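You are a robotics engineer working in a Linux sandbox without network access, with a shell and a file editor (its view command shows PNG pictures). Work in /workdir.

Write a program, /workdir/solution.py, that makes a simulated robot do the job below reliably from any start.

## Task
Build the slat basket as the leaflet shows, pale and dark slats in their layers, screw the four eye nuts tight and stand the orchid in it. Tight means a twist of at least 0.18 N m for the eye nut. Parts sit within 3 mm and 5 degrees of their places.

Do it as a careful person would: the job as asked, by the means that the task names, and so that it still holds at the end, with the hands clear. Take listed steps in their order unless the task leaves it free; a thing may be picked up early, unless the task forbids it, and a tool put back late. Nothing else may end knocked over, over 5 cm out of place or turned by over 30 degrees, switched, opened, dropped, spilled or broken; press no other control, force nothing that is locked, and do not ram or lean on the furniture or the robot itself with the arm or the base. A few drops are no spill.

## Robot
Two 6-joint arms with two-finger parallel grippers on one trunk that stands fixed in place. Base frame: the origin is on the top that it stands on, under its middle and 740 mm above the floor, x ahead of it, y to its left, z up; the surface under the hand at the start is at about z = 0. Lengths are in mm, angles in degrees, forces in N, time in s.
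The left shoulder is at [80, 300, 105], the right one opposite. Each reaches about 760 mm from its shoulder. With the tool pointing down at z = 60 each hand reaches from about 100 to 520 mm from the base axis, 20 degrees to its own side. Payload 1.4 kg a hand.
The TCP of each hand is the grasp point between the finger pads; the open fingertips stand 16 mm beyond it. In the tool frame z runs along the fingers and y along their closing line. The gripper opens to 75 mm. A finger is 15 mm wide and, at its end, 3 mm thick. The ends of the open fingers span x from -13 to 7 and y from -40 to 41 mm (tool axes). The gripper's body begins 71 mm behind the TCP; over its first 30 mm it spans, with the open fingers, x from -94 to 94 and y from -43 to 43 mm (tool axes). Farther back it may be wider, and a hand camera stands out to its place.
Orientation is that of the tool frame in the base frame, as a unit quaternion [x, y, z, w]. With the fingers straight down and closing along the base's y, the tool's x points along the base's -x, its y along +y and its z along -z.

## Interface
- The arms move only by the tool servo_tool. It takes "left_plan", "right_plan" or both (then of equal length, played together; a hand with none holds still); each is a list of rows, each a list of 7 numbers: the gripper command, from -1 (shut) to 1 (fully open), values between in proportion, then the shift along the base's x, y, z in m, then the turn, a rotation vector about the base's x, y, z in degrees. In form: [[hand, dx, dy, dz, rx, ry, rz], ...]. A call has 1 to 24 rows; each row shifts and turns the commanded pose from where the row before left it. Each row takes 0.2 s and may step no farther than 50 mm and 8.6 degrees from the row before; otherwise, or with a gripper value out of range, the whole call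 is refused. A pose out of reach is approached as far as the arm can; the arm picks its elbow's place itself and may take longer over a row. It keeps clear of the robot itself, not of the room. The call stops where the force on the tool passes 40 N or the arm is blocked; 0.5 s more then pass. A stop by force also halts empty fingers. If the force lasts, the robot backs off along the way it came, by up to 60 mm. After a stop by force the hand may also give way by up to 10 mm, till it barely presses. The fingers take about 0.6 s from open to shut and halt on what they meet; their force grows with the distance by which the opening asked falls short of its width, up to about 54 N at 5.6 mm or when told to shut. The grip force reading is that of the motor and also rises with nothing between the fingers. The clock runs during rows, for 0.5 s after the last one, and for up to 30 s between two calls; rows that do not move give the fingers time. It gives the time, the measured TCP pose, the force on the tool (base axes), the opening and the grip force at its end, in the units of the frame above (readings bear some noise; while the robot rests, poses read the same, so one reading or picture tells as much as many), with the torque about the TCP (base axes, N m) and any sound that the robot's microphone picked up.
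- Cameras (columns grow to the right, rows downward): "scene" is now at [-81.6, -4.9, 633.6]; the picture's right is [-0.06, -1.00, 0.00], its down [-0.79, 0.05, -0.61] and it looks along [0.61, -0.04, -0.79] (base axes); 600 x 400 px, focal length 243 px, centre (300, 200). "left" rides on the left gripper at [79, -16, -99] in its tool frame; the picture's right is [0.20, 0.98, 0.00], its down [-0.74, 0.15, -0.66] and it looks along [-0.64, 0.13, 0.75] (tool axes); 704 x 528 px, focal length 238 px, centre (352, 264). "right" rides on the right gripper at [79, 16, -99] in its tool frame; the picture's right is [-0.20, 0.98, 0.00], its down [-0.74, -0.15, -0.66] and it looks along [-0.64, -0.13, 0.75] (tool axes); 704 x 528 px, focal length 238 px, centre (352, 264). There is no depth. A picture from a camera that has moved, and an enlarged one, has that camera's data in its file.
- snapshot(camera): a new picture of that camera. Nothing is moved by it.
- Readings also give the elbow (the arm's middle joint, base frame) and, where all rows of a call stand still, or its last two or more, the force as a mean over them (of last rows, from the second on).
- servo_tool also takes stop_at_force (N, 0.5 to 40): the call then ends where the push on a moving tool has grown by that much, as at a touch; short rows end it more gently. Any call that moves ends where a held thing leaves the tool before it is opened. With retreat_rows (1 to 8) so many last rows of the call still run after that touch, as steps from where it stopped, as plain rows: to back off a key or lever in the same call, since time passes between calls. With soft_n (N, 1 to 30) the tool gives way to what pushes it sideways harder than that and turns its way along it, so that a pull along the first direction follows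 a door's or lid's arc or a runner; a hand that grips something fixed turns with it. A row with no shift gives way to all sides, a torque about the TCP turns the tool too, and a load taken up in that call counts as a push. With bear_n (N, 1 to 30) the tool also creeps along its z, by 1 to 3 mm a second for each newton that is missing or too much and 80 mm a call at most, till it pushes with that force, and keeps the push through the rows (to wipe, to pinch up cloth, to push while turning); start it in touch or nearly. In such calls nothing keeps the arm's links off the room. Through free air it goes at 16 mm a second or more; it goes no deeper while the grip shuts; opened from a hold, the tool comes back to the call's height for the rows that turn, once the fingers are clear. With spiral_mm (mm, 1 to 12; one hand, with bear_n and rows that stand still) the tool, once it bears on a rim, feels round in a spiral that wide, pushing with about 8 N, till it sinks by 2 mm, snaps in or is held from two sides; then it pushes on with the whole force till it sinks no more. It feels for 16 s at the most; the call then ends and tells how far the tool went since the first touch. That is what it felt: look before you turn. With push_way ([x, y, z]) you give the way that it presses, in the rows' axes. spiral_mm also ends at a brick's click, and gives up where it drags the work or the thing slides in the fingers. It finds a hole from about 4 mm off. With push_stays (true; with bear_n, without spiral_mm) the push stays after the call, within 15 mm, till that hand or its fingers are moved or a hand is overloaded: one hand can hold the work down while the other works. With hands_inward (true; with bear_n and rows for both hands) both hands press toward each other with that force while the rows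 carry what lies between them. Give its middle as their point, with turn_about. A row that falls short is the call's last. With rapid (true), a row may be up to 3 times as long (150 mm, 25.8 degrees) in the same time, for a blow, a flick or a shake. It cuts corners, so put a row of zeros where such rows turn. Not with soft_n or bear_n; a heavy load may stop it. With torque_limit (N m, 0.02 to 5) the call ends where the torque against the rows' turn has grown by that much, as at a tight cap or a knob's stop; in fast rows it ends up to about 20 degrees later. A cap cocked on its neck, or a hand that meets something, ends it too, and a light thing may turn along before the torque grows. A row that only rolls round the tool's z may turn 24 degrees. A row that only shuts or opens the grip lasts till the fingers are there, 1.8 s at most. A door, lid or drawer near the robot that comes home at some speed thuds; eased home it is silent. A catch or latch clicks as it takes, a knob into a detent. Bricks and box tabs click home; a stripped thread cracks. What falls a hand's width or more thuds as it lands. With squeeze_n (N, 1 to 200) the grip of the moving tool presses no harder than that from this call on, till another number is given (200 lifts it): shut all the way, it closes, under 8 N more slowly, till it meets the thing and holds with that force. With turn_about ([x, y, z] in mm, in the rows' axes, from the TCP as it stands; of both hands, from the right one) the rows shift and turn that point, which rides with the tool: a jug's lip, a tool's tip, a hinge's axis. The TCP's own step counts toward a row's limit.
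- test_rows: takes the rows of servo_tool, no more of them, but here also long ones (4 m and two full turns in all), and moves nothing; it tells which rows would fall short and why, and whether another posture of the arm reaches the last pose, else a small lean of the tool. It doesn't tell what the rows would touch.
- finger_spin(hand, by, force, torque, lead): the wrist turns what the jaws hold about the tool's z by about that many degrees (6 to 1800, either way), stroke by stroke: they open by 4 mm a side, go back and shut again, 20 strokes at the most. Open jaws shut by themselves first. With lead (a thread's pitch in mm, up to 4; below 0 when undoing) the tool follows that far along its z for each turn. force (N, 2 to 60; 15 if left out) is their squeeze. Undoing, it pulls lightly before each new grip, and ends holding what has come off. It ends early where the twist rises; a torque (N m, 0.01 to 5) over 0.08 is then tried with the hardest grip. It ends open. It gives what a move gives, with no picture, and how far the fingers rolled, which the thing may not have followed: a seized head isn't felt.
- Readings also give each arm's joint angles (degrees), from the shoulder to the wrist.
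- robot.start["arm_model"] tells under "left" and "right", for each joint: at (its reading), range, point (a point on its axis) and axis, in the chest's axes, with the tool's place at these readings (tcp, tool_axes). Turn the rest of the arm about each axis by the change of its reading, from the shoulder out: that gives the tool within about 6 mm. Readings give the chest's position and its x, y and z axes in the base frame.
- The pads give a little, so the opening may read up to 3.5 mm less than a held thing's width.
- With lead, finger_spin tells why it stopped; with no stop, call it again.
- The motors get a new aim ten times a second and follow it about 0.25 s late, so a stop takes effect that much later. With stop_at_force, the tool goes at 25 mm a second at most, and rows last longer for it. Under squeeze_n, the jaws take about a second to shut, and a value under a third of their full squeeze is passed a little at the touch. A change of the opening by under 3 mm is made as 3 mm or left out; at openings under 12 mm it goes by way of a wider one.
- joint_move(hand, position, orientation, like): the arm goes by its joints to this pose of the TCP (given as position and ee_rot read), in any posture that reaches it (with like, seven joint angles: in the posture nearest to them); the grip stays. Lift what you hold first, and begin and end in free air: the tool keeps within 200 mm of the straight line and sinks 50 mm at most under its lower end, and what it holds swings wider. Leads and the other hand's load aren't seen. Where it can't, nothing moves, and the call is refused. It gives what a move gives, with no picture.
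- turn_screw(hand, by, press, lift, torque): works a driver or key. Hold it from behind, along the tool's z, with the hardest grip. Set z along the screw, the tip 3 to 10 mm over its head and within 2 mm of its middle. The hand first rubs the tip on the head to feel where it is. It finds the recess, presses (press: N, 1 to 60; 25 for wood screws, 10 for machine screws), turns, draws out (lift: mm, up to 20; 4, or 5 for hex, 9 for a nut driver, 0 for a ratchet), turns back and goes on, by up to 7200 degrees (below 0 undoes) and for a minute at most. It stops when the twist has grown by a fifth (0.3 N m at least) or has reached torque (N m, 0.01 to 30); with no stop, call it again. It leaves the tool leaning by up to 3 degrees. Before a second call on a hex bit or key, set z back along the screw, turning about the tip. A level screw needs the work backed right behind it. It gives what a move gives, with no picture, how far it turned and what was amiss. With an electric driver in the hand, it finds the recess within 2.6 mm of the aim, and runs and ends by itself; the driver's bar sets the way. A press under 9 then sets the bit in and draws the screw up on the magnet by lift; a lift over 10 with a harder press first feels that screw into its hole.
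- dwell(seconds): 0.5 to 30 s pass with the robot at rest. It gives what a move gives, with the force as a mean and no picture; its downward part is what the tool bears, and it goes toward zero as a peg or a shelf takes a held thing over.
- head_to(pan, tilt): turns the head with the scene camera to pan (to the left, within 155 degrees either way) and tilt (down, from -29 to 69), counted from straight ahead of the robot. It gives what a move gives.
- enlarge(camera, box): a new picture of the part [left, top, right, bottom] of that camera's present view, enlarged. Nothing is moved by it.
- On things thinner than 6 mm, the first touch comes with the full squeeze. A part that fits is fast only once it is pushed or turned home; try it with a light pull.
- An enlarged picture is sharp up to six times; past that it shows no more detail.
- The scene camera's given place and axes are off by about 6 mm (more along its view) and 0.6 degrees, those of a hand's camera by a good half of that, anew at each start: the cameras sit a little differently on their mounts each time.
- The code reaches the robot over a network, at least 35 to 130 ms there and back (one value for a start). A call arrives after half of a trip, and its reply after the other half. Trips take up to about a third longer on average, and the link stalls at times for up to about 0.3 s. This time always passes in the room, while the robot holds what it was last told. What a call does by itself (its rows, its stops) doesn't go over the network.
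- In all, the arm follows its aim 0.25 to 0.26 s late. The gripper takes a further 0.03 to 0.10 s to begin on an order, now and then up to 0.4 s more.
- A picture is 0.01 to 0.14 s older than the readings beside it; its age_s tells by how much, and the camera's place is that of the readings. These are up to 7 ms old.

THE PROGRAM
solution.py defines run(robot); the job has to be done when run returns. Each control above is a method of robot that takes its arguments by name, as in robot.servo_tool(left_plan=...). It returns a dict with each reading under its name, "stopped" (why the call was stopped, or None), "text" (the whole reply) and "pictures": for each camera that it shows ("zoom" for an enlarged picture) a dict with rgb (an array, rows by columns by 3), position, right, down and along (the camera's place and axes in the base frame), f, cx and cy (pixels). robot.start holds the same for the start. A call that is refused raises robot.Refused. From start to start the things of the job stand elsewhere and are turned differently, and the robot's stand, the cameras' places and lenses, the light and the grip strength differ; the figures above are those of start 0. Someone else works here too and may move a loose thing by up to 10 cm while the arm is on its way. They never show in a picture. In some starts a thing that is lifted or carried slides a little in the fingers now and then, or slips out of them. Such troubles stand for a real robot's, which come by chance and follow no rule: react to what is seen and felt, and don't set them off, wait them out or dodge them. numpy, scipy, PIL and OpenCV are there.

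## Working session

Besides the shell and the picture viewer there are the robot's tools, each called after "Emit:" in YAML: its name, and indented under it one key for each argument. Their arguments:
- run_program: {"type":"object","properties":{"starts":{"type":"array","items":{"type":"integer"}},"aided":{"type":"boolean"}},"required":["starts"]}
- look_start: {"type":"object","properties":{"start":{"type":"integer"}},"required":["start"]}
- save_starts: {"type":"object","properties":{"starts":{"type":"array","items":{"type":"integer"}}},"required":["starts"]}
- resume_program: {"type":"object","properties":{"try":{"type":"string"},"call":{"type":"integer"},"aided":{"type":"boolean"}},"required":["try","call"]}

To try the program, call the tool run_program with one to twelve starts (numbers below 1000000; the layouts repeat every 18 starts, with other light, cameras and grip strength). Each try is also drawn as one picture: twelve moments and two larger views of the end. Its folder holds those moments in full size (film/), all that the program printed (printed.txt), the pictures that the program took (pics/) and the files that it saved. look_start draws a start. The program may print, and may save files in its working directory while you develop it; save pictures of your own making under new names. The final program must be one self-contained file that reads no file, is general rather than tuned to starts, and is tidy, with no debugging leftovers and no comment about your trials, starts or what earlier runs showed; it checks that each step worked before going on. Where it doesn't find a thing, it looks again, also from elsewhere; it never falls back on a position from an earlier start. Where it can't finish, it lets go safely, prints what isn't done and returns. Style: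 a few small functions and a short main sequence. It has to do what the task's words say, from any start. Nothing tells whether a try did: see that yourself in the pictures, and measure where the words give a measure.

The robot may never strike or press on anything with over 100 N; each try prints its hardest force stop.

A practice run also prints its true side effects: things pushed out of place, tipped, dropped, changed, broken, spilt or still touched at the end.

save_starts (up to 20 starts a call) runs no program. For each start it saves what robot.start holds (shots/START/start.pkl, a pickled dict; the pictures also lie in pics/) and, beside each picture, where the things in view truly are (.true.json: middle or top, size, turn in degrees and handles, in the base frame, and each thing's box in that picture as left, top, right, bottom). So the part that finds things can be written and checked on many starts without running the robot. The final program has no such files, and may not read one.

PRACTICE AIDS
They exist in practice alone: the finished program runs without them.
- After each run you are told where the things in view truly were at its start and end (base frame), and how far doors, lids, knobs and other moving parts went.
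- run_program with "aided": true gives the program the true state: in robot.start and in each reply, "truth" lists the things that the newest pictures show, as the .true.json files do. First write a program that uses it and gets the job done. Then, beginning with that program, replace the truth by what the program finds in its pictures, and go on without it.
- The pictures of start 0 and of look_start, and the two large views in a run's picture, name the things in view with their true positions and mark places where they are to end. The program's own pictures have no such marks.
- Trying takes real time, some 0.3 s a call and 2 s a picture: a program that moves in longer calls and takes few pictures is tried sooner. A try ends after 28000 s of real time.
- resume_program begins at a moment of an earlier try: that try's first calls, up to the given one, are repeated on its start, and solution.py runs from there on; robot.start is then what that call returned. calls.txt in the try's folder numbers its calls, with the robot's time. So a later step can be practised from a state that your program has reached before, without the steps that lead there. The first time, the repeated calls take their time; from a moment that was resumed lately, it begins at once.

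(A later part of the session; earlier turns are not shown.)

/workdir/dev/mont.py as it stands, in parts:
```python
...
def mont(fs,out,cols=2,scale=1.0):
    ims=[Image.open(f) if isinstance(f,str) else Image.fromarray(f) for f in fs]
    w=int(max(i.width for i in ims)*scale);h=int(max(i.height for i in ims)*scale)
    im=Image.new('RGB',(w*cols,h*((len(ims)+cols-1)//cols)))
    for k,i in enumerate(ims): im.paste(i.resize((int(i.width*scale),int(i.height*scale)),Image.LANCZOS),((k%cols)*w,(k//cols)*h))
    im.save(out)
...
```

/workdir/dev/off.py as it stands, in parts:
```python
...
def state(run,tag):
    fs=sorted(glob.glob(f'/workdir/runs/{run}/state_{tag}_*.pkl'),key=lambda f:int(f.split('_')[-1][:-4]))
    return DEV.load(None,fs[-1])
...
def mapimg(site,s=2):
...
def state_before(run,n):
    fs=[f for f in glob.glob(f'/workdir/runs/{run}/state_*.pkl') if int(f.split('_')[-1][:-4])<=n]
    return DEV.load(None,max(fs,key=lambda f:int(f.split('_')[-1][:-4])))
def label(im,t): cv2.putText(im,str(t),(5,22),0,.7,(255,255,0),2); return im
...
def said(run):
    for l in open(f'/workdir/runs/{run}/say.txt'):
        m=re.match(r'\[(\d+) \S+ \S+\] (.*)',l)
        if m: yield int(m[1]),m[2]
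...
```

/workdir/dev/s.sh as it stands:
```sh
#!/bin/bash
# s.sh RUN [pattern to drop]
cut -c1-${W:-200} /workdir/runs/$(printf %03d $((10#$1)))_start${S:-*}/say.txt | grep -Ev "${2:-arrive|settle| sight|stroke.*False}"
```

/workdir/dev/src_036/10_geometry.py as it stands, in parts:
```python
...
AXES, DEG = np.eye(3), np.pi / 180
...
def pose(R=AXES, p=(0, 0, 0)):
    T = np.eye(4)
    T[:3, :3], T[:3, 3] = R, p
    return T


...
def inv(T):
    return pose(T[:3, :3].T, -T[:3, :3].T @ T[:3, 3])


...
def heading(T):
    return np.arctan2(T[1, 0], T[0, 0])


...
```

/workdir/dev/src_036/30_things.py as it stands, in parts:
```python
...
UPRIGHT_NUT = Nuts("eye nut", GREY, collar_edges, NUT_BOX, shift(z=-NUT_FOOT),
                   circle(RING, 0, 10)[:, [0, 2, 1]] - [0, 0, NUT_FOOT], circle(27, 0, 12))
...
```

Emit:
run_program:
  starts: [50,51,52,53,54,61,62,63,64,65,66,67]
  aided: true

```text
start 50: the program ran to its end; ended at 4142 s after 1951 calls; force stops 0; side effects: none; picture: runs/036_start50/film.png
truly, at the start (base frame, mm): pale slat middle [276.0, 43.0, 7.0], turned 18.0 degrees; pale slat middle [327.0, 112.0, 7.0], turned -2.0 degrees; pale slat middle [322.0, 160.0, 7.0], turned -4.0 degrees; pale slat middle [241.0, 231.0, 7.0], turned -166.0 degrees; dark slat middle [320.0, -239.0, 7.0], turned 7.0 degrees; dark slat middle [236.0, -295.0, 7.0], turned 10.0 degrees; dark slat middle [336.0, -357.0, 7.0], turned -1.0 degrees; dark slat middle [225.0, -409.0, 7.0], turned 12.0 degrees; pale slat middle [479.0, 349.0, 7.0], turned -54.0 degrees; pale slat middle [259.0, 323.0, 7.0], turned -2.0 degrees; pale slat middle [451.0, 135.0, 7.0], turned -92.0 degrees; pale slat middle [507.0, 142.0, 7.0], turned 79.0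 degrees; dark slat middle [281.0, -533.0, 7.0], turned -120.0 degrees; dark slat middle [460.0, -332.0, 7.0], turned -76.0 degrees; basket orchid middle [548.0, -388.0, 72.0], turned -168.0 degrees; eye nut middle [482.0, 24.0, 7.0], turned -134.0 degrees
truly, at the end (base frame, mm): pale slat middle [379.0, -44.0, 30.0], turned -1.0 degrees; pale slat middle [440.0, -105.0, 44.0], turned 90.0 degrees; pale slat middle [316.0, -103.0, 44.0], turned 90.0 degrees; dark slat middle [317.0, -104.0, 72.0], turned 89.0 degrees; dark slat middle [379.0, -43.0, 58.0], turned -1.0 degrees; pale slat middle [379.0, -43.0, 86.0], turned 0.0 degrees; pale slat middle [440.0, -105.0, 100.0], turned -91.0 degrees; pale slat middle [317.0, -105.0, 100.0], turned 89.0 degrees; dark slat middle [439.0, -106.0, 72.0], turned 89.0 degrees; dark slat middle [378.0, -43.0, 114.0], turned 180.0 degrees; basket orchid middle [492.0, -472.0, 27.0], turned 158.0 degrees; blue nozzle middle [258.0, 620.0, 14.0], turned -90.0 degrees; orange nozzle middle [168.0, 635.0, 14.0], turned -90.0 degrees; orange nozzle middle [238.0, 675.0, 14.0], turned -90.0 degrees
Trouble: the right arm was stopped: stopped in row 20 (right hand): the held thing left the tool; the commanded pose is now the measured one
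Trouble: the right arm was stopped: stopped in row 13 (right hand): the held thing left the tool; the commanded pose is now the measured one
Trouble: no eye nut was found
Trouble: no eye nut could be fetched
Trouble: no eye nut was found
Trouble: the right arm was stopped: stopped in row 8 (right hand): the held thing left the tool; the commanded pose is now the measured one
Trouble: no orchid was found
Trouble: no orchid was found
Trouble: no orchid was found
Trouble: no orchid could be fetched
Trouble: no orchid can be gripped
Gave up, as no orchid can be gripped. Not done: stand the orchid in the basket

start 51: the program ran to its end; ended at 2714 s after 1197 calls; force stops 0; side effects: none; picture: runs/036_start51/film.png
truly, at the start (base frame, mm): pale slat middle [273.0, 5.0, 7.0], turned 0.0 degrees; pale slat middle [243.0, 63.0, 7.0], turned -8.0 degrees; pale slat middle [203.0, 136.0, 7.0], turned -174.0 degrees; pale slat middle [144.0, -108.0, 7.0], turned 114.0 degrees; dark slat middle [230.0, -304.0, 7.0], turned 11.0 degrees; dark slat middle [371.0, -636.0, 7.0], turned -97.0 degrees; dark slat middle [287.0, -410.0, 7.0], turned 1.0 degrees; dark slat middle [259.0, -362.0, 7.0], turned 6.0 degrees; pale slat middle [220.0, 211.0, 7.0], turned -11.0 degrees; pale slat middle [240.0, 346.0, 7.0], turned -135.0 degrees; pale slat middle [379.0, 114.0, 7.0], turned -86.0 degrees; pale slat middle [456.0, 167.0, 7.0], turned 104.0 degrees; dark slat middle [140.0, -575.0, 7.0], turned 168.0 degrees; dark slat middle [420.0, -345.0, 7.0], turned -88.0 degrees; basket orchid middle [475.0, -532.0, 72.0], turned -6.0 degrees; eye nut middle [137.0, -472.0, 7.0], turned 45.0 degrees
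truly, at the end (base frame, mm): pale slat middle [330.0, -93.0, 30.0], turned -1.0 degrees; pale slat middle [390.0, -157.0, 44.0], turned 89.0 degrees; pale slat middle [266.0, -155.0, 44.0], turned -91.0 degrees; pale slat middle [328.0, -218.0, 30.0], turned -1.0 degrees; dark slat middle [329.0, -93.0, 114.0], turned -1.0 degrees; dark slat middle [327.0, -217.0, 114.0], turned -1.0 degrees; dark slat middle [327.0, -218.0, 58.0], turned -1.0 degrees; dark slat middle [391.0, -157.0, 72.0], turned 89.0 degrees; pale slat middle [267.0, -155.0, 100.0], turned -91.0 degrees; pale slat middle [391.0, -157.0, 100.0], turned 89.0 degrees; pale slat middle [328.0, -217.0, 86.0], turned 179.0 degrees; pale slat middle [330.0, -92.0, 86.0], turned 179.0 degrees; dark slat middle [330.0, -94.0, 58.0], turned 179.0 degrees; dark slat middle [267.0, -155.0, 72.0], turned 89.0 degrees; basket orchid middle [329.0, -151.0, 108.0], turned 91.0 degrees; eye nut middle [389.0, -218.0, 140.0], turned 103.0 degrees
Trouble: the left arm was stopped: its way is out of reach

start 52: the program ran to its end; ended at 2486 s after 1172 calls; force stops 0; side effects: none; picture: runs/036_start52/film.png
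truly, at the start (base frame, mm): pale slat middle [254.0, 35.0, 7.0], turned 11.0 degrees; pale slat middle [284.0, 102.0, 7.0], turned 10.0 degrees; pale slat middle [273.0, 174.0, 7.0], turned -1.0 degrees; pale slat middle [453.0, 310.0, 7.0], turned -175.0 degrees; dark slat middle [331.0, -283.0, 7.0], turned -159.0 degrees; dark slat middle [178.0, -129.0, 7.0], turned 91.0 degrees; dark slat middle [287.0, -372.0, 7.0], turned -3.0 degrees; dark slat middle [399.0, -446.0, 7.0], turned 0.0 degrees; pale slat middle [266.0, 302.0, 7.0], turned -16.0 degrees; pale slat middle [366.0, 247.0, 7.0], turned 179.0 degrees; pale slat middle [449.0, 123.0, 7.0], turned -91.0 degrees; pale slat middle [497.0, 69.0, 7.0], turned -87.0 degrees; dark slat middle [312.0, -609.0, 7.0], turned -12.0 degrees; dark slat middle [461.0, -327.0, 7.0], turned -105.0 degrees; basket orchid middle [549.0, -528.0, 72.0], turned -172.0 degrees; eye nut middle [536.0, -381.0, 7.0], turned -35.0 degrees
truly, at the end (base frame, mm): pale slat middle [377.0, -168.0, 30.0], turned -1.0 degrees; pale slat middle [380.0, -44.0, 30.0], turned -1.0 degrees; pale slat middle [440.0, -107.0, 44.0], turned -91.0 degrees; pale slat middle [440.0, -107.0, 100.0], turned 89.0 degrees; dark slat middle [439.0, -106.0, 72.0], turned -91.0 degrees; dark slat middle [377.0, -168.0, 58.0], turned -1.0 degrees; dark slat middle [379.0, -44.0, 58.0], turned -1.0 degrees; dark slat middle [378.0, -44.0, 114.0], turned -1.0 degrees; pale slat middle [317.0, -105.0, 100.0], turned -91.0 degrees; pale slat middle [377.0, -168.0, 86.0], turned -1.0 degrees; pale slat middle [380.0, -44.0, 86.0], turned 179.0 degrees; pale slat middle [316.0, -105.0, 44.0], turned -90.0 degrees; dark slat middle [317.0, -105.0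, 72.0], turned 89.0 degrees; dark slat middle [378.0, -168.0, 114.0], turned 179.0 degrees; basket orchid middle [379.0, -107.0, 108.0], turned -89.0 degrees; eye nut middle [439.0, -168.0, 140.0], turned 109.0 degrees
Trouble: the right arm was stopped: its way is out of reach

start 53: the program ran to its end; ended at 2722 s after 1240 calls; force stops 0; side effects: none; picture: runs/036_start53/film.png
truly, at the start (base frame, mm): pale slat middle [502.0, 277.0, 7.0], turned 74.0 degrees; pale slat middle [178.0, 9.0, 7.0], turned -104.0 degrees; pale slat middle [296.0, 93.0, 7.0], turned -55.0 degrees; pale slat middle [242.0, 396.0, 7.0], turned 21.0 degrees; dark slat middle [275.0, -234.0, 7.0], turned -2.0 degrees; dark slat middle [315.0, -303.0, 7.0], turned -15.0 degrees; dark slat middle [264.0, -368.0, 7.0], turned 6.0 degrees; dark slat middle [301.0, -433.0, 7.0], turned -1.0 degrees; pale slat middle [205.0, 205.0, 7.0], turned -10.0 degrees; pale slat middle [340.0, 326.0, 7.0], turned 4.0 degrees; pale slat middle [396.0, 173.0, 7.0], turned -82.0 degrees; pale slat middle [505.0, -1.0, 7.0], turned 102.0 degrees; dark slat middle [217.0, -558.0, 7.0], turned 99.0 degrees; dark slat middle [428.0, -340.0, 7.0], turned -90.0 degrees; basket orchid middle [535.0, -407.0, 72.0], turned -17.0 degrees; eye nut middle [642.0, -406.0, 7.0], turned -126.0 degrees
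truly, at the end (base frame, mm): pale slat middle [380.0, -43.0, 86.0], turned -1.0 degrees; pale slat middle [377.0, -168.0, 30.0], turned 179.0 degrees; pale slat middle [380.0, -44.0, 30.0], turned 179.0 degrees; pale slat middle [317.0, -105.0, 100.0], turned -91.0 degrees; dark slat middle [380.0, -43.0, 114.0], turned -1.0 degrees; dark slat middle [377.0, -168.0, 58.0], turned -1.0 degrees; dark slat middle [379.0, -44.0, 58.0], turned -1.0 degrees; dark slat middle [440.0, -106.0, 72.0], turned 89.0 degrees; pale slat middle [440.0, -106.0, 100.0], turned -90.0 degrees; pale slat middle [317.0, -104.0, 44.0], turned -91.0 degrees; pale slat middle [440.0, -106.0, 44.0], turned -91.0 degrees; pale slat middle [378.0, -168.0, 86.0], turned -1.0 degrees; dark slat middle [317.0, -105.0, 72.0], turned -91.0 degrees; dark slat middle [378.0, -168.0, 114.0], turned 179.0 degrees; basket orchid middle [535.0, -407.0, 72.0], turned -17.0 degrees; eye nut middle [642.0, -406.0, 7.0], turned -126.0 degrees
Trouble: no eye nut can be gripped
Trouble: no eye nut can be gripped
Trouble: no eye nut can be gripped
Trouble: no eye nut can be gripped
Trouble: no eye nut can be gripped
Trouble: no eye nut can be gripped
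Gave up, as no eye nut can be gripped. Not done: screw on eye nut 4; stand the orchid in the basket

start 54: the program ran to its end; ended at 2647 s after 1198 calls; force stops 0; side effects: none; picture: runs/036_start54/film.png
truly, at the start (base frame, mm): pale slat middle [278.0, 14.0, 7.0], turned 4.0 degrees; pale slat middle [362.0, 109.0, 7.0], turned -6.0 degrees; pale slat middle [331.0, 155.0, 7.0], turned 2.0 degrees; pale slat middle [302.0, 203.0, 7.0], turned 179.0 degrees; dark slat middle [182.0, -151.0, 7.0], turned -82.0 degrees; dark slat middle [311.0, -293.0, 7.0], turned -9.0 degrees; dark slat middle [298.0, -364.0, 7.0], turned -5.0 degrees; dark slat middle [266.0, -424.0, 7.0], turned -5.0 degrees; pale slat middle [270.0, 254.0, 7.0], turned 10.0 degrees; pale slat middle [363.0, 314.0, 7.0], turned -3.0 degrees; pale slat middle [426.0, 399.0, 7.0], turned 1.0 degrees; pale slat middle [511.0, 158.0, 7.0], turned -101.0 degrees; dark slat middle [262.0, -506.0, 7.0], turned 178.0 degrees; dark slat middle [472.0, -551.0, 7.0], turned 10.0 degrees; basket orchid middle [612.0, -359.0, 72.0], turned -1.0 degrees; eye nut middle [539.0, -442.0, 7.0], turned 162.0 degrees
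truly, at the end (base frame, mm): pale slat middle [440.0, -107.0, 44.0], turned -91.0 degrees; pale slat middle [377.0, -168.0, 30.0], turned -1.0 degrees; pale slat middle [380.0, -43.0, 30.0], turned -1.0 degrees; pale slat middle [316.0, -104.0, 44.0], turned 89.0 degrees; dark slat middle [378.0, -168.0, 58.0], turned 179.0 degrees; dark slat middle [440.0, -107.0, 72.0], turned 89.0 degrees; dark slat middle [317.0, -105.0, 72.0], turned 89.0 degrees; dark slat middle [380.0, -44.0, 58.0], turned -1.0 degrees; pale slat middle [378.0, -167.0, 86.0], turned 179.0 degrees; pale slat middle [380.0, -43.0, 86.0], turned -1.0 degrees; pale slat middle [440.0, -107.0, 100.0], turned -92.0 degrees; pale slat middle [316.0, -104.0, 100.0], turned -91.0 degrees; dark slat middle [376.0, -167.0, 114.0], turned 179.0 degrees; dark slat middle [379.0, -43.0, 114.0], turned -2.0 degrees; basket orchid middle [379.0, -101.0, 108.0], turned 88.0 degrees; eye nut middle [441.0, -44.0, 140.0], turned 100.0 degrees

start 61: the program ran to its end; ended at 2800 s after 1243 calls; force stops 0; side effects: none; picture: runs/036_start61/film.png
truly, at the start (base frame, mm): pale slat middle [333.0, 337.0, 7.0], turned -161.0 degrees; pale slat middle [303.0, 410.0, 7.0], turned -5.0 degrees; pale slat middle [306.0, 465.0, 7.0], turned -2.0 degrees; pale slat middle [323.0, 505.0, 7.0], turned -1.0 degrees; dark slat middle [264.0, 43.0, 7.0], turned -170.0 degrees; dark slat middle [305.0, -22.0, 7.0], turned 3.0 degrees; dark slat middle [311.0, -67.0, 7.0], turned 1.0 degrees; dark slat middle [320.0, -128.0, 7.0], turned 177.0 degrees; pale slat middle [188.0, 582.0, 7.0], turned -13.0 degrees; pale slat middle [164.0, 695.0, 7.0], turned -16.0 degrees; pale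 slat middle [492.0, 601.0, 7.0], turned 137.0 degrees; pale slat middle [471.0, 380.0, 7.0], turned -71.0 degrees; dark slat middle [164.0, -139.0, 7.0], turned 74.0 degrees; dark slat middle [443.0, -38.0, 7.0], turned -94.0 degrees; basket orchid middle [353.0, -289.0, 72.0], turned 89.0 degrees; eye nut middle [387.0, -171.0, 7.0], turned 160.0 degrees
truly, at the end (base frame, mm): pale slat middle [379.0, 258.0, 30.0], turned 179.0 degrees; pale slat middle [376.0, 134.0, 30.0], turned -1.0 degrees; pale slat middle [316.0, 197.0, 44.0], turned -91.0 degrees; pale slat middle [440.0, 195.0, 44.0], turned -91.0 degrees; dark slat middle [377.0, 133.0, 58.0], turned 179.0 degrees; dark slat middle [380.0, 258.0, 58.0], turned -1.0 degrees; dark slat middle [441.0, 195.0, 72.0], turned -91.0 degrees; dark slat middle [377.0, 133.0, 114.0], turned 179.0 degrees; pale slat middle [378.0, 133.0, 86.0], turned -1.0 degrees; pale slat middle [380.0, 257.0, 86.0], turned 179.0 degrees; pale slat middle [317.0, 195.0, 100.0], turned 89.0 degrees; pale slat middle [440.0, 193.0, 100.0], turned -91.0 degrees; dark slat middle [317.0, 196.0, 72.0], turned 89.0 degrees; dark slat middle [379.0, 256.0, 114.0], turned -1.0 degrees; basket orchid middle [379.0, 198.0, 108.0], turned 89.0 degrees; eye nut middle [315.0, 134.0, 140.0], turned -50.0 degrees
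Trouble: the right arm was stopped: stopped in row 11 (right hand): the held thing left the tool; the commanded pose is now the measured one
Trouble: the left arm was stopped: stopped in row 9 (left hand): the held thing left the tool; the commanded pose is now the measured one
Trouble: no clear way was found for the left arm

start 62: the program ran to its end; ended at 3200 s after 1338 calls; force stops 0; side effects: none; picture: runs/036_start62/film.png
truly, at the start (base frame, mm): pale slat middle [202.0, -106.0, 7.0], turned 92.0 degrees; pale slat middle [333.0, 34.0, 7.0], turned 0.0 degrees; pale slat middle [331.0, 116.0, 7.0], turned -148.0 degrees; pale slat middle [319.0, 212.0, 7.0], turned -175.0 degrees; dark slat middle [587.0, -371.0, 7.0], turned -178.0 degrees; dark slat middle [270.0, -317.0, 7.0], turned 6.0 degrees; dark slat middle [316.0, -253.0, 7.0], turned -3.0 degrees; dark slat middle [411.0, -573.0, 7.0], turned -53.0 degrees; pale slat middle [328.0, 286.0, 7.0], turned -2.0 degrees; pale slat middle [420.0, 427.0, 7.0], turned 111.0 degrees; pale slat middle [446.0, 143.0, 7.0], turned -89.0 degrees; pale slat middle [491.0, 159.0, 7.0], turned -98.0 degrees; dark slat middle [253.0, -406.0, 7.0], turned -1.0 degrees; dark slat middle [447.0, -319.0, 7.0], turned -104.0 degrees; basket orchid middle [216.0, -581.0, 72.0], turned -156.0 degrees; eye nut middle [451.0, -458.0, 7.0], turned 32.0 degrees
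truly, at the end (base frame, mm): pale slat middle [378.0, -168.0, 30.0], turned -1.0 degrees; pale slat middle [380.0, -43.0, 30.0], turned -1.0 degrees; pale slat middle [441.0, -107.0, 44.0], turned -91.0 degrees; pale slat middle [316.0, -104.0, 44.0], turned 89.0 degrees; dark slat middle [379.0, -44.0, 114.0], turned 179.0 degrees; dark slat middle [378.0, -168.0, 114.0], turned -1.0 degrees; dark slat middle [379.0, -43.0, 58.0], turned -1.0 degrees; dark slat middle [316.0, -105.0, 72.0], turned 90.0 degrees; pale slat middle [317.0, -105.0, 100.0], turned -91.0 degrees; pale slat middle [440.0, -106.0, 100.0], turned 89.0 degrees; pale slat middle [378.0, -168.0, 86.0], turned 179.0 degrees; pale slat middle [380.0, -43.0, 86.0], turned -1.0 degrees; dark slat middle [378.0, -168.0, 58.0], turned -1.0 degrees; dark slat middle [440.0, -107.0, 72.0], turned -91.0 degrees; basket orchid middle [216.0, -581.0, 72.0], turned -156.0 degrees; eye nut middle [315.0, -166.0, 140.0], turned 22.0 degrees
Trouble: the left arm was stopped: stopped in row 6 (left hand): the held thing left the tool; the commanded pose is now the measured one
Trouble: no eye nut could be fetched
Trouble: no eye nut can be gripped
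Trouble: no eye nut can be gripped
Trouble: no eye nut can be gripped
Trouble: no eye nut can be gripped
Trouble: no eye nut can be gripped
Gave up, as no eye nut can be gripped. Not done: screw on eye nut 4; stand the orchid in the basket

start 63: the program ran to its end; ended at 2496 s after 1101 calls; force stops 0; side effects: none; picture: runs/036_start63/film.png
truly, at the start (base frame, mm): pale slat middle [212.0, -118.0, 7.0], turned 105.0 degrees; pale slat middle [289.0, 51.0, 7.0], turned -26.0 degrees; pale slat middle [298.0, 130.0, 7.0], turned 7.0 degrees; pale slat middle [335.0, 193.0, 7.0], turned -5.0 degrees; dark slat middle [239.0, -234.0, 7.0], turned 0.0 degrees; dark slat middle [280.0, -308.0, 7.0], turned 5.0 degrees; dark slat middle [293.0, -360.0, 7.0], turned -3.0 degrees; dark slat middle [284.0, -400.0, 7.0], turned 2.0 degrees; pale slat middle [425.0, 287.0, 7.0], turned -179.0 degrees; pale slat middle [455.0, 408.0, 7.0], turned 167.0 degrees; pale slat middle [444.0, 127.0, 7.0], turned -91.0 degrees; pale slat middle [491.0, 108.0, 7.0], turned -96.0 degrees; dark slat middle [253.0, -443.0, 7.0], turned 3.0 degrees; dark slat middle [427.0, -336.0, 7.0], turned -86.0 degrees; basket orchid middle [273.0, -564.0, 72.0], turned 111.0 degrees; eye nut middle [416.0, -230.0, 7.0], turned -85.0 degrees
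truly, at the end (base frame, mm): pale slat middle [377.0, -167.0, 30.0], turned -1.0 degrees; pale slat middle [380.0, -43.0, 30.0], turned -1.0 degrees; pale slat middle [440.0, -106.0, 44.0], turned 90.0 degrees; pale slat middle [316.0, -103.0, 44.0], turned -91.0 degrees; dark slat middle [317.0, -105.0, 72.0], turned 89.0 degrees; dark slat middle [379.0, -44.0, 114.0], turned -1.0 degrees; dark slat middle [378.0, -43.0, 58.0], turned -1.0 degrees; dark slat middle [440.0, -107.0, 72.0], turned 90.0 degrees; pale slat middle [441.0, -106.0, 100.0], turned 89.0 degrees; pale slat middle [316.0, -103.0, 100.0], turned 89.0 degrees; pale slat middle [376.0, -167.0, 86.0], turned 179.0 degrees; pale slat middle [380.0, -43.0, 86.0], turned -1.0 degrees; dark slat middle [377.0, -168.0, 58.0], turned -1.0 degrees; dark slat middle [377.0, -168.0, 114.0], turned -1.0 degrees; basket orchid middle [378.0, -105.0, 108.0], turned -87.0 degrees; eye nut middle [441.0, -44.0, 140.0], turned 83.0 degrees

start 64: the program ran to its end; ended at 2582 s after 1146 calls; force stops 0; side effects: none; picture: runs/036_start64/film.png
truly, at the start (base frame, mm): pale slat middle [302.0, 56.0, 7.0], turned -1.0 degrees; pale slat middle [254.0, 103.0, 7.0], turned 7.0 degrees; pale slat middle [323.0, 155.0, 7.0], turned -1.0 degrees; pale slat middle [237.0, 246.0, 7.0], turned 13.0 degrees; dark slat middle [322.0, -278.0, 7.0], turned 1.0 degrees; dark slat middle [333.0, -322.0, 7.0], turned 1.0 degrees; dark slat middle [310.0, -366.0, 7.0], turned 2.0 degrees; dark slat middle [285.0, -556.0, 7.0], turned 38.0 degrees; pale slat middle [379.0, 370.0, 7.0], turned 1.0 degrees; pale slat middle [271.0, 314.0, 7.0], turned -10.0 degrees; pale slat middle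 [453.0, 97.0, 7.0], turned -84.0 degrees; pale slat middle [498.0, 96.0, 7.0], turned -92.0 degrees; dark slat middle [323.0, -465.0, 7.0], turned 0.0 degrees; dark slat middle [490.0, -307.0, 7.0], turned -105.0 degrees; basket orchid middle [543.0, -492.0, 72.0], turned 18.0 degrees; eye nut middle [352.0, -422.0, 7.0], turned 16.0 degrees
truly, at the end (base frame, mm): pale slat middle [377.0, -167.0, 30.0], turned -1.0 degrees; pale slat middle [380.0, -43.0, 30.0], turned -1.0 degrees; pale slat middle [440.0, -105.0, 44.0], turned 89.0 degrees; pale slat middle [380.0, -42.0, 86.0], turned -1.0 degrees; dark slat middle [379.0, -43.0, 114.0], turned -1.0 degrees; dark slat middle [379.0, -44.0, 58.0], turned -1.0 degrees; dark slat middle [377.0, -168.0, 58.0], turned -1.0 degrees; dark slat middle [316.0, -105.0, 72.0], turned 89.0 degrees; pale slat middle [439.0, -107.0, 100.0], turned -91.0 degrees; pale slat middle [316.0, -105.0, 100.0], turned -91.0 degrees; pale slat middle [316.0, -104.0, 44.0], turned -91.0 degrees; pale slat middle [378.0, -167.0, 86.0], turned 180.0 degrees; dark slat middle [439.0, -107.0, 72.0], turned 89.0 degrees; dark slat middle [377.0, -168.0, 114.0], turned 179.0 degrees; basket orchid middle [378.0, -101.0, 108.0], turned 91.0 degrees; eye nut middle [317.0, -42.0, 140.0], turned 102.0 degrees

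start 65: the program ran to its end; ended at 2904 s after 1335 calls; force stops 0; side effects: none; picture: runs/036_start65/film.png
truly, at the start (base frame, mm): pale slat middle [315.0, 57.0, 7.0], turned -8.0 degrees; pale slat middle [339.0, 102.0, 7.0], turned 0.0 degrees; pale slat middle [312.0, 159.0, 7.0], turned 1.0 degrees; pale slat middle [245.0, 204.0, 7.0], turned -5.0 degrees; dark slat middle [171.0, -156.0, 7.0], turned 28.0 degrees; dark slat middle [318.0, -287.0, 7.0], turned 12.0 degrees; dark slat middle [382.0, -360.0, 7.0], turned -180.0 degrees; dark slat middle [297.0, -433.0, 7.0], turned 9.0 degrees; pale slat middle [451.0, 333.0, 7.0], turned -84.0 degrees; pale slat middle [281.0, 399.0, 7.0], turned -94.0 degrees; pale slat middle [449.0, 101.0, 7.0], turned -87.0 degrees; pale slat middle [517.0, 134.0, 7.0], turned -90.0 degrees; dark slat middle [258.0, -541.0, 7.0], turned 171.0 degrees; dark slat middle [505.0, -538.0, 7.0], turned 174.0 degrees; basket orchid middle [461.0, -460.0, 72.0], turned -80.0 degrees; eye nut middle [503.0, -31.0, 7.0], turned -21.0 degrees
truly, at the end (base frame, mm): pale slat middle [380.0, -43.0, 30.0], turned -1.0 degrees; pale slat middle [439.0, -106.0, 44.0], turned -91.0 degrees; pale slat middle [316.0, -103.0, 44.0], turned -91.0 degrees; dark slat middle [376.0, -168.0, 114.0], turned -1.0 degrees; dark slat middle [377.0, -168.0, 58.0], turned -1.0 degrees; dark slat middle [316.0, -105.0, 72.0], turned -91.0 degrees; dark slat middle [380.0, -42.0, 58.0], turned -1.0 degrees; pale slat middle [379.0, -43.0, 86.0], turned -2.0 degrees; pale slat middle [439.0, -106.0, 100.0], turned 89.0 degrees; pale slat middle [377.0, -168.0, 86.0], turned 179.0 degrees; pale slat middle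 [316.0, -103.0, 100.0], turned -91.0 degrees; dark slat middle [440.0, -107.0, 72.0], turned -91.0 degrees; dark slat middle [378.0, -44.0, 114.0], turned 179.0 degrees; basket orchid middle [461.0, -460.0, 72.0], turned -80.0 degrees; eye nut middle [317.0, -42.0, 140.0], turned -145.0 degrees; blue nozzle middle [258.0, 620.0, 14.0], turned -90.0 degrees
Trouble: a slat stuck on its way down the rods
Trouble: no eye nut can be gripped
Trouble: no eye nut can be gripped
Trouble: no eye nut can be gripped
Trouble: no eye nut can be gripped
Trouble: no eye nut can be gripped
Trouble: no eye nut can be gripped
Gave up, as no eye nut can be gripped. Not done: screw on eye nut 4; stand the orchid in the basket

start 66: the program ran to its end; ended at 3854 s after 1603 calls; force stops 0; side effects: none; picture: runs/036_start66/film.png
truly, at the start (base frame, mm): pale slat middle [337.0, 155.0, 7.0], turned 170.0 degrees; pale slat middle [323.0, 105.0, 7.0], turned 1.0 degrees; pale slat middle [410.0, 374.0, 7.0], turned 155.0 degrees; pale slat middle [323.0, 205.0, 7.0], turned -1.0 degrees; dark slat middle [250.0, -250.0, 7.0], turned 16.0 degrees; dark slat middle [266.0, -315.0, 7.0], turned 3.0 degrees; dark slat middle [283.0, -367.0, 7.0], turned 2.0 degrees; dark slat middle [315.0, -409.0, 7.0], turned -2.0 degrees; pale slat middle [425.0, 264.0, 7.0], turned -8.0 degrees; pale slat middle [192.0, 298.0, 7.0], turned 49.0 degrees; pale slat middle [465.0, 135.0, 7.0], turned -93.0 degrees; pale slat middle [215.0, 34.0, 7.0], turned 18.0 degrees; dark slat middle [327.0, -550.0, 7.0], turned 92.0 degrees; dark slat middle [440.0, -357.0, 7.0], turned -80.0 degrees; basket orchid middle [656.0, -400.0, 72.0], turned -66.0 degrees; eye nut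 middle [191.0, -161.0, 7.0], turned 20.0 degrees
truly, at the end (base frame, mm): pale slat middle [440.0, -107.0, 44.0], turned 89.0 degrees; pale slat middle [378.0, -44.0, 30.0], turned 0.0 degrees; pale slat middle [440.0, -107.0, 100.0], turned 89.0 degrees; pale slat middle [315.0, -105.0, 44.0], turned -90.0 degrees; dark slat middle [316.0, -106.0, 72.0], turned 90.0 degrees; dark slat middle [376.0, -44.0, 114.0], turned 0.0 degrees; dark slat middle [377.0, -169.0, 58.0], turned 0.0 degrees; dark slat middle [377.0, -45.0, 58.0], turned 0.0 degrees; pale slat middle [377.0, -44.0, 86.0], turned -1.0 degrees; pale slat middle [315.0, -106.0, 100.0], turned -90.0 degrees; pale slat middle [378.0, -169.0, 86.0], turned 180.0 degrees; pale slat middle [378.0, -168.0, 30.0], turned 0.0 degrees; dark slat middle [376.0, -168.0, 114.0], turned 179.0 degrees; dark slat middle [438.0, -107.0, 72.0], turned 90.0 degrees; basket orchid middle [656.0, -400.0, 72.0], turned -66.0 degrees; eye nut middle [315.0, -168.0, 140.0], turned 25.0 degrees
Trouble: the left arm was stopped: its way is out of reach
Trouble: the left arm was stopped: its way is out of reach
Trouble: the left arm was stopped: its way is out of reach
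Trouble: the right arm was stopped: stopped in row 4 (right hand): the held thing left the tool; the commanded pose is now the measured one
Trouble: the right arm was stopped: stopped in row 7 (right hand): the held thing left the tool; the commanded pose is now the measured one
Trouble: no eye nut could be fetched
Trouble: no eye nut can be gripped
Trouble: no eye nut can be gripped
Trouble: no eye nut can be gripped
Trouble: no eye nut can be gripped
Gave up, as no eye nut can be gripped. Not done: screw on eye nut 4; stand the orchid in the basket

start 67: the program ran to its end; ended at 2841 s after 1289 calls; force stops 0; side effects: none; picture: runs/036_start67/film.png
truly, at the start (base frame, mm): pale slat middle [505.0, -135.0, 7.0], turned 103.0 degrees; pale slat middle [132.0, -89.0, 7.0], turned 16.0 degrees; pale slat middle [344.0, 56.0, 7.0], turned 19.0 degrees; pale slat middle [375.0, 279.0, 7.0], turned 19.0 degrees; dark slat middle [211.0, -251.0, 7.0], turned -103.0 degrees; dark slat middle [304.0, -397.0, 7.0], turned 58.0 degrees; dark slat middle [240.0, -656.0, 7.0], turned -146.0 degrees; dark slat middle [318.0, -523.0, 7.0], turned -6.0 degrees; pale slat middle [222.0, 155.0, 7.0], turned 16.0 degrees; pale slat middle [457.0, 216.0, 7.0], turned -2.0 degrees; pale slat middle [466.0, 98.0, 7.0], turned 97.0 degrees; pale slat middle [536.0, 101.0, 7.0], turned -88.0 degrees; dark slat middle [323.0, -565.0, 7.0], turned 0.0 degrees; dark slat middle [514.0, -374.0, 7.0], turned -84.0 degrees; basket orchid middle [610.0, -476.0, 72.0], turned -7.0 degrees; eye nut middle [576.0, -581.0, 7.0], turned -1.0 degrees
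truly, at the end (base frame, mm): pale slat middle [316.0, -205.0, 100.0], turned 89.0 degrees; pale slat middle [377.0, -268.0, 30.0], turned -1.0 degrees; pale slat middle [378.0, -144.0, 30.0], turned -1.0 degrees; pale slat middle [378.0, -268.0, 86.0], turned 179.0 degrees; dark slat middle [378.0, -267.0, 58.0], turned 180.0 degrees; dark slat middle [379.0, -144.0, 58.0], turned -1.0 degrees; dark slat middle [440.0, -207.0, 72.0], turned 90.0 degrees; dark slat middle [379.0, -144.0, 114.0], turned -1.0 degrees; pale slat middle [380.0, -144.0, 86.0], turned 179.0 degrees; pale slat middle [316.0, -204.0, 44.0], turned -91.0 degrees; pale slat middle [441.0, -205.0, 44.0], turned 90.0 degrees; pale slat middle [440.0, -206.0, 100.0], turned -90.0 degrees; dark slat middle [317.0, -205.0, 72.0], turned 89.0 degrees; dark slat middle [378.0, -267.0, 114.0], turned -1.0 degrees; basket orchid middle [379.0, -202.0, 108.0], turned 89.0 degrees; eye nut middle [441.0, -144.0, 140.0], turned 76.0 degrees
Trouble: the left arm was stopped: its way is out of reach
Trouble: the right arm was stopped: stopped in row 10 (right hand): the force on the tool changed by as much as was asked; the commanded pose now lies on the row's line, as far along as the tool got
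Trouble: no clear way was found for the right arm
```

```bash
cd /workdir; for s in 53 65; do echo == $s; S=$s W=190 dev/s.sh 36 "cal|find_jig|arrive|settle|tips|saved|sight|File|\^\^|^ |stroke|step|touch|probe|held|down|pick|confirm|seen|move (pale|dark).*True|DONE lay|Mishap" | tail -45; done
```

```text
== 53
[8 16s 5r] DONE raise the hands
[139 193s 302r] DONE look over the bench
[380 820s 1464r] move pale slat left 1.11 [203.88 201.38] [174.6   -6.88   7.  ] [20.64 13.76] 20.04 17.2 False
[434 959s 1674r] move pale slat left 3.56 [237.89 389.89] [174.6   -6.88   7.  ] [20.64 13.76] 20.04 17.2 False
[518 1152s 1974r] move eye nut right 1.98 [ 461.42 -518.64] [ 378.39 -309.01    5.3 ] [ 0.76 -1.41] 18.0 27.0 False
[534 1192s 2000r] move eye nut right 0.69 [ 378.39 -309.01] [ 378.39 -309.01   25.  ] [0.   3.18] 45.0 27.0 True
[550 1224s 2023r] move eye nut right 0.27 [ 378.39 -309.01] [ 311.07 -168.6   153.8 ] [-2.57 11.26] 24.0 5.4 True
[665 1475s 2272r] stop right stopped in row 6 (right hand): the torque grew by the amount asked; the commanded pose is now the measured one
[669 1479s 2278r]  tight 2023.6 0.52
[671 1482s 2280r] DONE screw on eye nut 1
[671 1482s 2285r] move eye nut right 2.55 [ 249.76 -190.39] [ 378.39 -309.01    5.3 ] [ -0.03 -22.47] 10.0 18.0 False
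[688 1532s 2311r] move eye nut right 0.59 [ 378.39 -309.01] [ 378.39 -309.01   25.  ] [0.   3.18] 45.0 27.0 True
[702 1563s 2328r] move eye nut right 0.28 [ 378.39 -309.01] [311.57 -44.6  153.8 ] [-2.57 11.26] 24.0 5.4 True
[843 1869s 2656r] stop right stopped in row 9 (right hand): the torque grew by the amount asked; the commanded pose is now the measured one
[847 1873s 2663r]  tight 2223.25 0.55
[849 1877s 2665r] DONE screw on eye nut 2
[849 1877s 2672r] move eye nut right 7.89 [ 598.43 -497.39] [ 363.4  -393.98    5.3 ] [ 6.03 -6.68] 46.0 39.5 False
[861 1911s 2690r] RESYNC 10.92 1.39
[868 1932s 2706r] move eye nut right 0.59 [ 363.4  -393.98] [ 378.39 -309.01   25.  ] [0.   3.18] 45.0 27.0 True
[884 1968s 2727r] move eye nut right 0.5 [ 378.39 -309.01] [ 435.07 -169.09  153.8 ] [-2.57 11.26] 24.0 5.4 True
[996 2212s 2997r] stop right stopped in row 5 (right hand): the torque grew by the amount asked; the commanded pose is now the measured one
[1003 2219s 3011r]  tight 1945.38 0.46
[1005 2222s 3013r] DONE screw on eye nut 3






== 65
[8 16s 6r] DONE raise the hands
[139 197s 338r] DONE look over the bench
[336 678s 1231r] move pale slat left 0.9 [448.26  94.78] [199.81 -25.42   7.  ] [ 0.64 13.76] 20.01 17.2 False

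[599 1267s 2064r] move dark slat right 6.42 [ 503.73 -531.2 ] [ 364.08 -309.95    7.  ] [56.83 13.73] 25.95 17.2 False
[637 1335s 2114r] move eye nut right 0.67 [ 502.61 -314.45] [ 364.08 -309.95   25.  ] [0.   3.18] 45.0 27.0 True
[658 1387s 2146r] move eye nut right 0.36 [ 364.08 -309.95] [ 320.43 -163.33  153.8 ] [-2.57 11.26] 24.0 5.4 True
[774 1640s 2384r] stop right stopped in row 6 (right hand): the torque grew by the amount asked; the commanded pose is now the measured one
[780 1646s 2394r]  tight 2027.88 0.56
[782 1649s 2396r] DONE screw on eye nut 1
[782 1649s 2416r] move eye nut right 3.73 [ 624.39 -410.11] [ 359.56 -352.97    5.3 ] [-1.98 -6.  ] 32.0 27.0 False
[799 1705s 2445r] move eye nut right 1.29 [ 359.56 -352.97] [ 364.08 -309.95   25.  ] [0.   3.18] 45.0 27.0 True
[817 1756s 2472r] move eye nut right 0.26 [ 364.08 -309.95] [319.88 -39.33 153.8 ] [-3.77 11.18] 28.0 5.4 True
[941 2030s 2756r] stop right stopped in row 8 (right hand): the torque grew by the amount asked; the commanded pose is now the measured one
[944 2033s 2761r]  tight 2215.97 0.49
[946 2036s 2763r] DONE screw on eye nut 2
[946 2036s 2771r] move eye nut left 6.36 [505.27 -33.56] [199.81 -25.42   5.3 ] [  3.13 -28.13] 46.83 18.0 False
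[965 2091s 2801r] move eye nut right 0.59 [199.81 -25.42] [ 364.08 -309.95   25.  ] [0.   3.18] 45.0 27.0 True
[982 2136s 2828r] move eye nut right 0.44 [ 364.08 -309.95] [ 444.43 -162.78  153.8 ] [-3.77 11.18] 28.0 5.4 True
[1093 2381s 3096r] stop right stopped in row 5 (right hand): the torque grew by the amount asked; the commanded pose is now the measured one
[1100 2388s 3108r]  tight 1946.58 0.64
[1102 2392s 3110r] DONE screw on eye nut 3
```

```bash
cd /workdir; cat > /tmp/m.py <<'E'
import sys; sys.path.insert(0,'/workdir/dev'); from off import *
ims=[]
for s in (53,62,65,66):
    run=f'036_start{s}';site=state(run,'trouble');print(s,[(t.kind.name,t.kind is UPRIGHT_NUT,t.pose[:3,3].round(),round(heading(t.pose@inv(t.kind.rest))/DEG),round(float(t.score),2),t.failures) for t in site.things])
    ims.append(label(mapimg(site,2),s))
    n=[n for n,l in said(run) if l.startswith('DONE look')][0];ims.append(mapimg(state_before(run,n),2))
mont(ims,'/tmp/m.png',2,.85)
E
python3 /tmp/m.py
```

```text
53 [('eye nut', False, array([ 632., -405.,    5.]), -35, 0.73, np.int64(0)), ('orchid', False, array([ 527., -407.,   -0.]), -20, 0.98, np.int64(0))]
62 [('eye nut', False, array([527., -90.,   5.]), -93, 0.71, np.float64(12.0)), ('orchid', False, array([ 222., -579.,   -0.]), -155, 0.9, 0)]
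65 [('eye nut', False, array([ 540., -454.,    5.]), -88, 0.74, np.int64(0)), ('orchid', False, array([ 466., -450.,    0.]), -82, 0.96, 0)]
66 [('eye nut', False, array([ 415., -226.,    5.]), -94, 0.76, np.float64(13.0)), ('orchid', False, array([ 653., -394.,    0.]), -65, 0.97, np.int64(0))]
```

View /tmp/m.png

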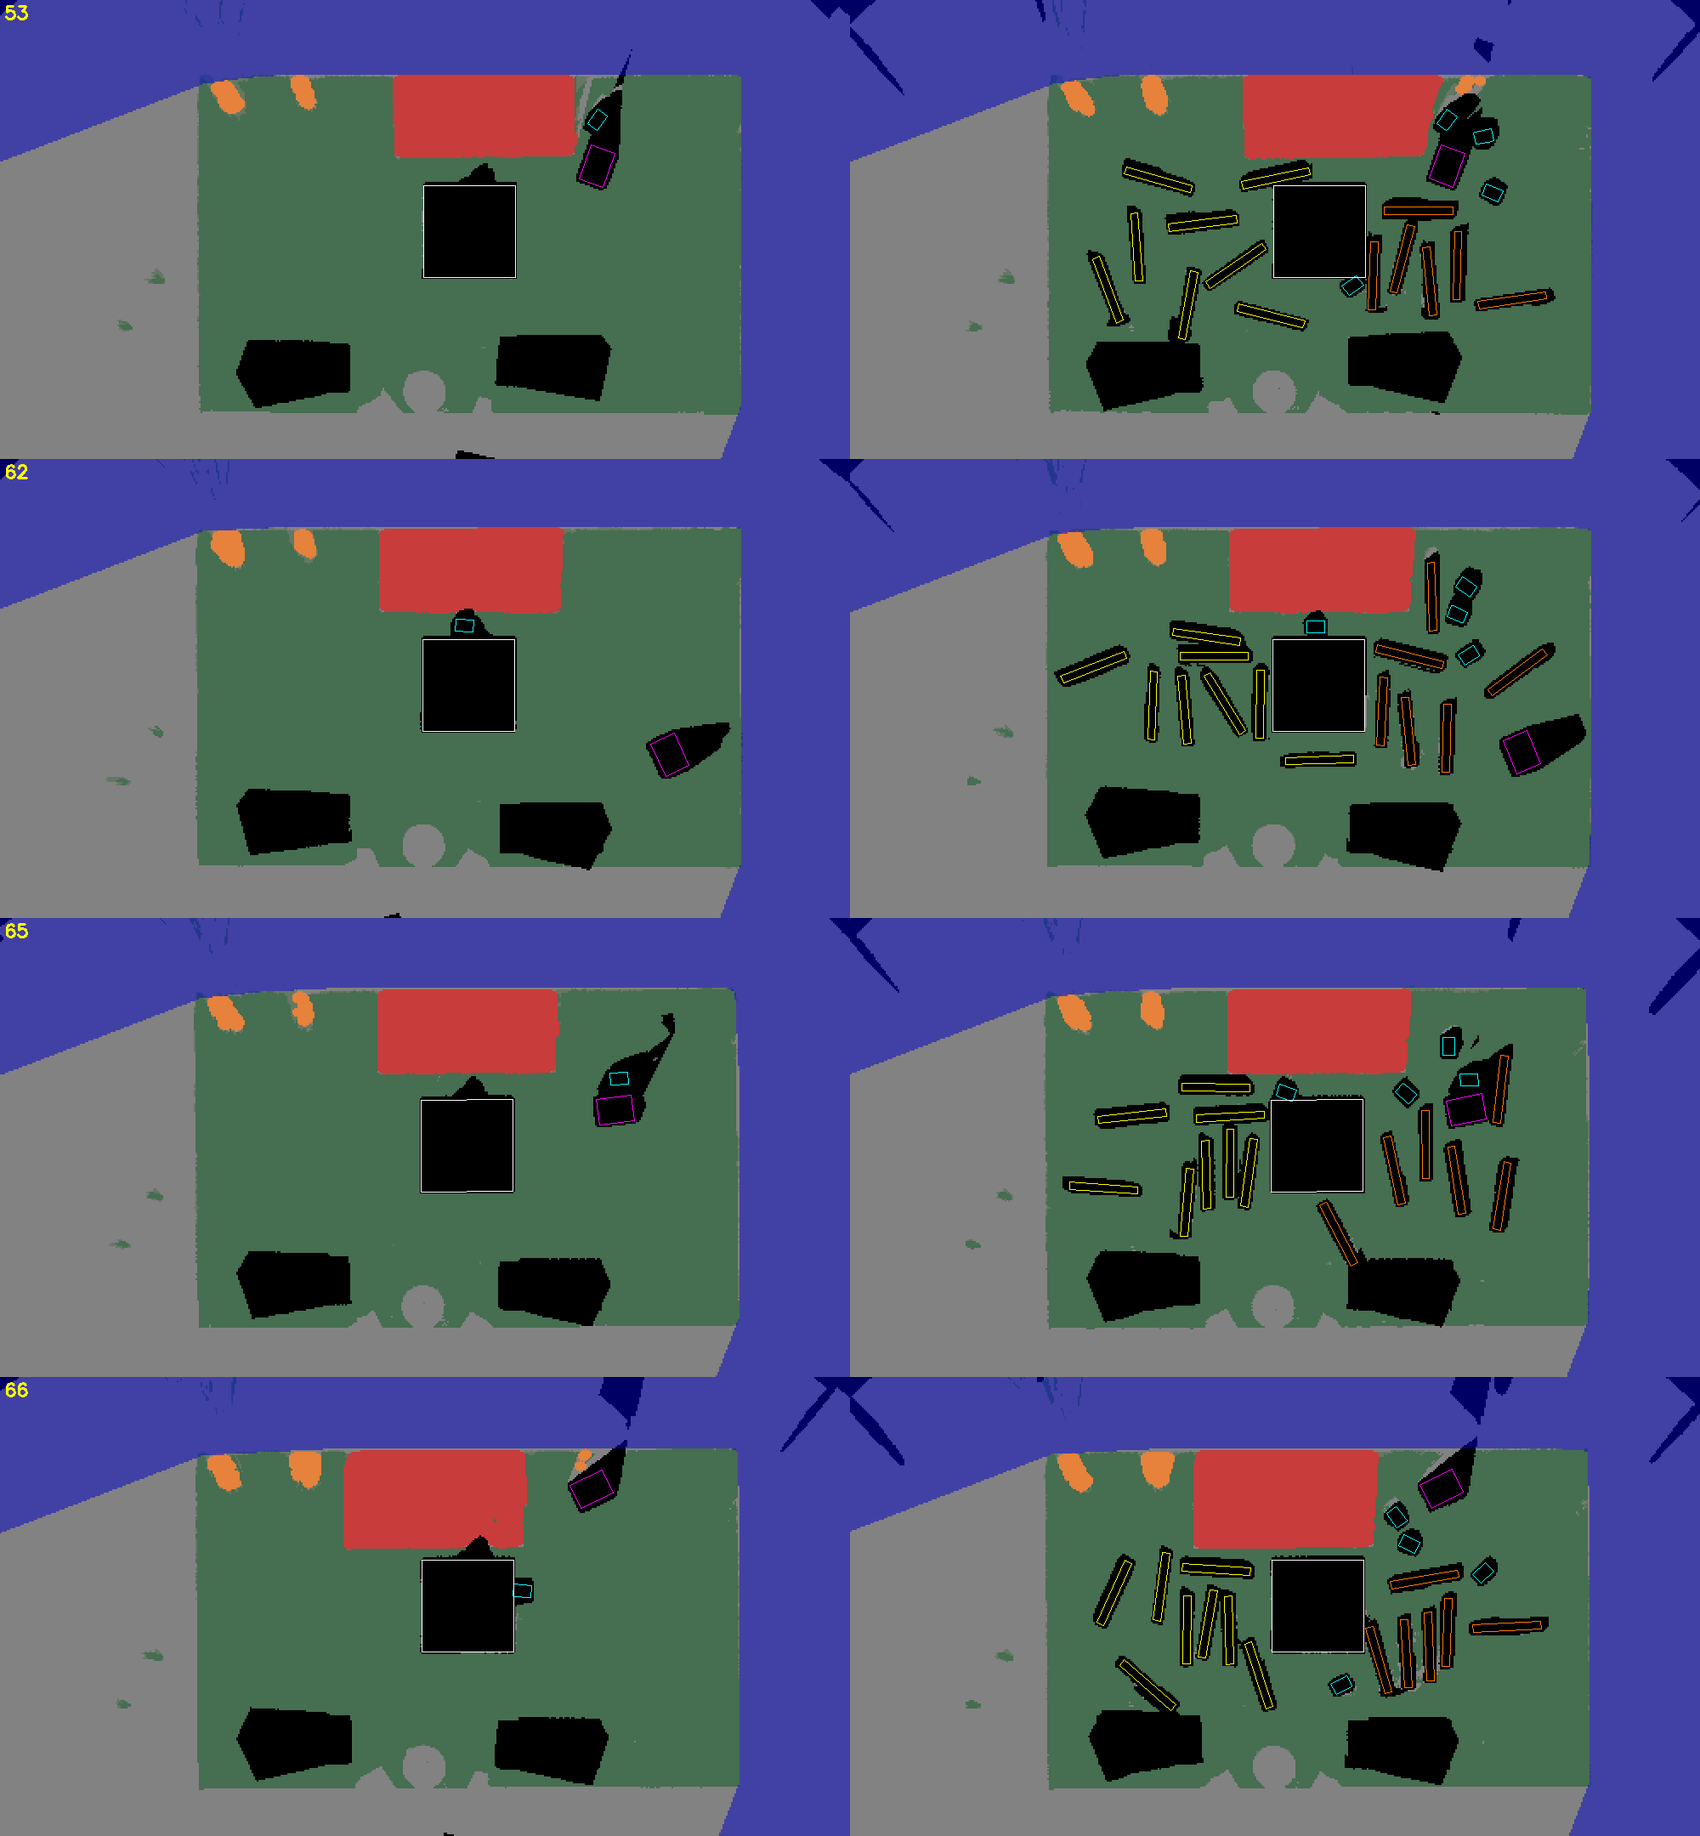

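```bash
cd /workdir; S=62 W=210 dev/s.sh 36 "cal|find_jig|arrive|settle|tips|saved|sight|File|\^\^|^ |^$|stroke|step|touch|probe|held|down|Mishap" | awk '/DONE lay slat 1$/{p=1} /walled/{print} /DONE screw on eye nut 3/{q=1} q' | head -70
```

```text
[1065 2284s 3049r] DONE screw on eye nut 3
[1065 2284s 3079r] move eye nut right 6.63 [523.08 -92.87] [ 357.96 -310.99    5.3 ] [ 0.   -6.52] 32.0 27.0 False
[1069 2326s 3098r]   seen [('eye ', [527.0, -90.0], 0.62)]
[1069 2326s 3098r]  confirm 0.71 [3.49 2.78 0.  ] 5.3 1.79
[1075 2337s 3103r]  pick right [ 0.39 -0.91  3.02] 5.5
[1077 2341s 3147r] move eye nut right 7.75 [526.57 -90.09] [ 357.96 -310.99    5.3 ] [ 0.   -6.52] 32.0 27.0 False
[1080 2374s 3161r]   seen [('eye ^', [533.0, -104.0], 0.49)]
[1080 2374s 3197r] move eye nut right 7.78 [526.57 -90.09] [ 357.96 -310.99    5.3 ] [ 0.   -6.52] 32.0 27.0 False
[1082 2405s 3209r]   seen [('eye ^', [533.0, -103.0], 0.46)]
[1082 2405s 3246r] move eye nut right 8.31 [526.57 -90.09] [ 357.96 -310.99    5.3 ] [ 0.   -6.52] 32.0 27.0 False
[1084 2436s 3257r]   seen [('eye ^', [533.0, -104.0], 0.49)]
[1084 2436s 3295r] move eye nut right 8.71 [526.57 -90.09] [ 357.96 -310.99    5.3 ] [ 0.   -6.52] 32.0 27.0 False
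[1086 2467s 3308r]   seen [('eye ^', [532.0, -104.0], 0.48)]
[1086 2467s 3348r] move eye nut right 10.36 [526.57 -90.09] [ 357.96 -310.99    5.3 ] [ 0.   -6.52] 32.0 27.0 False
[1088 2498s 3359r]   seen [('eye ^', [532.0, -103.0], 0.5)]
[1088 2498s 3416r] move eye nut right 11.14 [526.57 -90.09] [ 357.96 -310.99    5.3 ] [ -0.57 -25.3 ] 25.0 18.0 False
[1090 2532s 3430r]   seen []
[1090 2532s 3484r] move eye nut right 11.04 [526.57 -90.09] [ 357.96 -310.99    5.3 ] [ 0.   -6.52] 32.0 27.0 False
[1092 2565s 3496r]   seen [('eye ^', [532.0, -104.0], 0.47)]
[1092 2565s 3544r] move eye nut right 11.15 [526.57 -90.09] [ 357.96 -310.99    5.3 ] [ 0.   -6.52] 32.0 27.0 False
[1094 2596s 3556r]   seen [('eye ^', [532.0, -104.0], 0.49)]
[1094 2596s 3606r] move eye nut right 12.04 [526.57 -90.09] [ 357.96 -310.99    5.3 ] [ 0.   -6.52] 32.0 27.0 False
[1096 2627s 3616r]   seen [('eye ^', [532.0, -104.0], 0.48)]
[1096 2627s 3664r] move eye nut right 13.18 [526.57 -90.09] [ 357.96 -310.99    5.3 ] [ 0.   -6.52] 32.0 27.0 False
[1098 2658s 3675r]   seen [('eye ^', [532.0, -103.0], 0.48)]
[1098 2658s 3728r] move eye nut right 12.82 [526.57 -90.09] [ 357.96 -310.99    5.3 ] [ 0.   -6.52] 32.0 27.0 False
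[1100 2689s 3737r]   seen [('eye ^', [532.0, -103.0], 0.46)]
[1101 2692s 3738r] stop right ['right hand out of reach, approached as far as the arm can: row 10 (row 10: joint 4 at its end (1 is at the shoulder); short by 3.0 mm and 0.0 degrees)']
[1101 2692s 3775r] move eye nut right 13.74 [526.57 -90.09] [ 357.96 -310.99    5.3 ] [ 0.   -6.52] 32.0 27.0 False
[1103 2724s 3786r]   seen [('eye ^', [532.0, -103.0], 0.48)]
[1104 2734s 3798r] stop right ['right hand out of reach, approached as far as the arm can: row 8 (row 8: joint 4 at its end (1 is at the shoulder); short by 4.0 mm and 0.0 degrees)']
```

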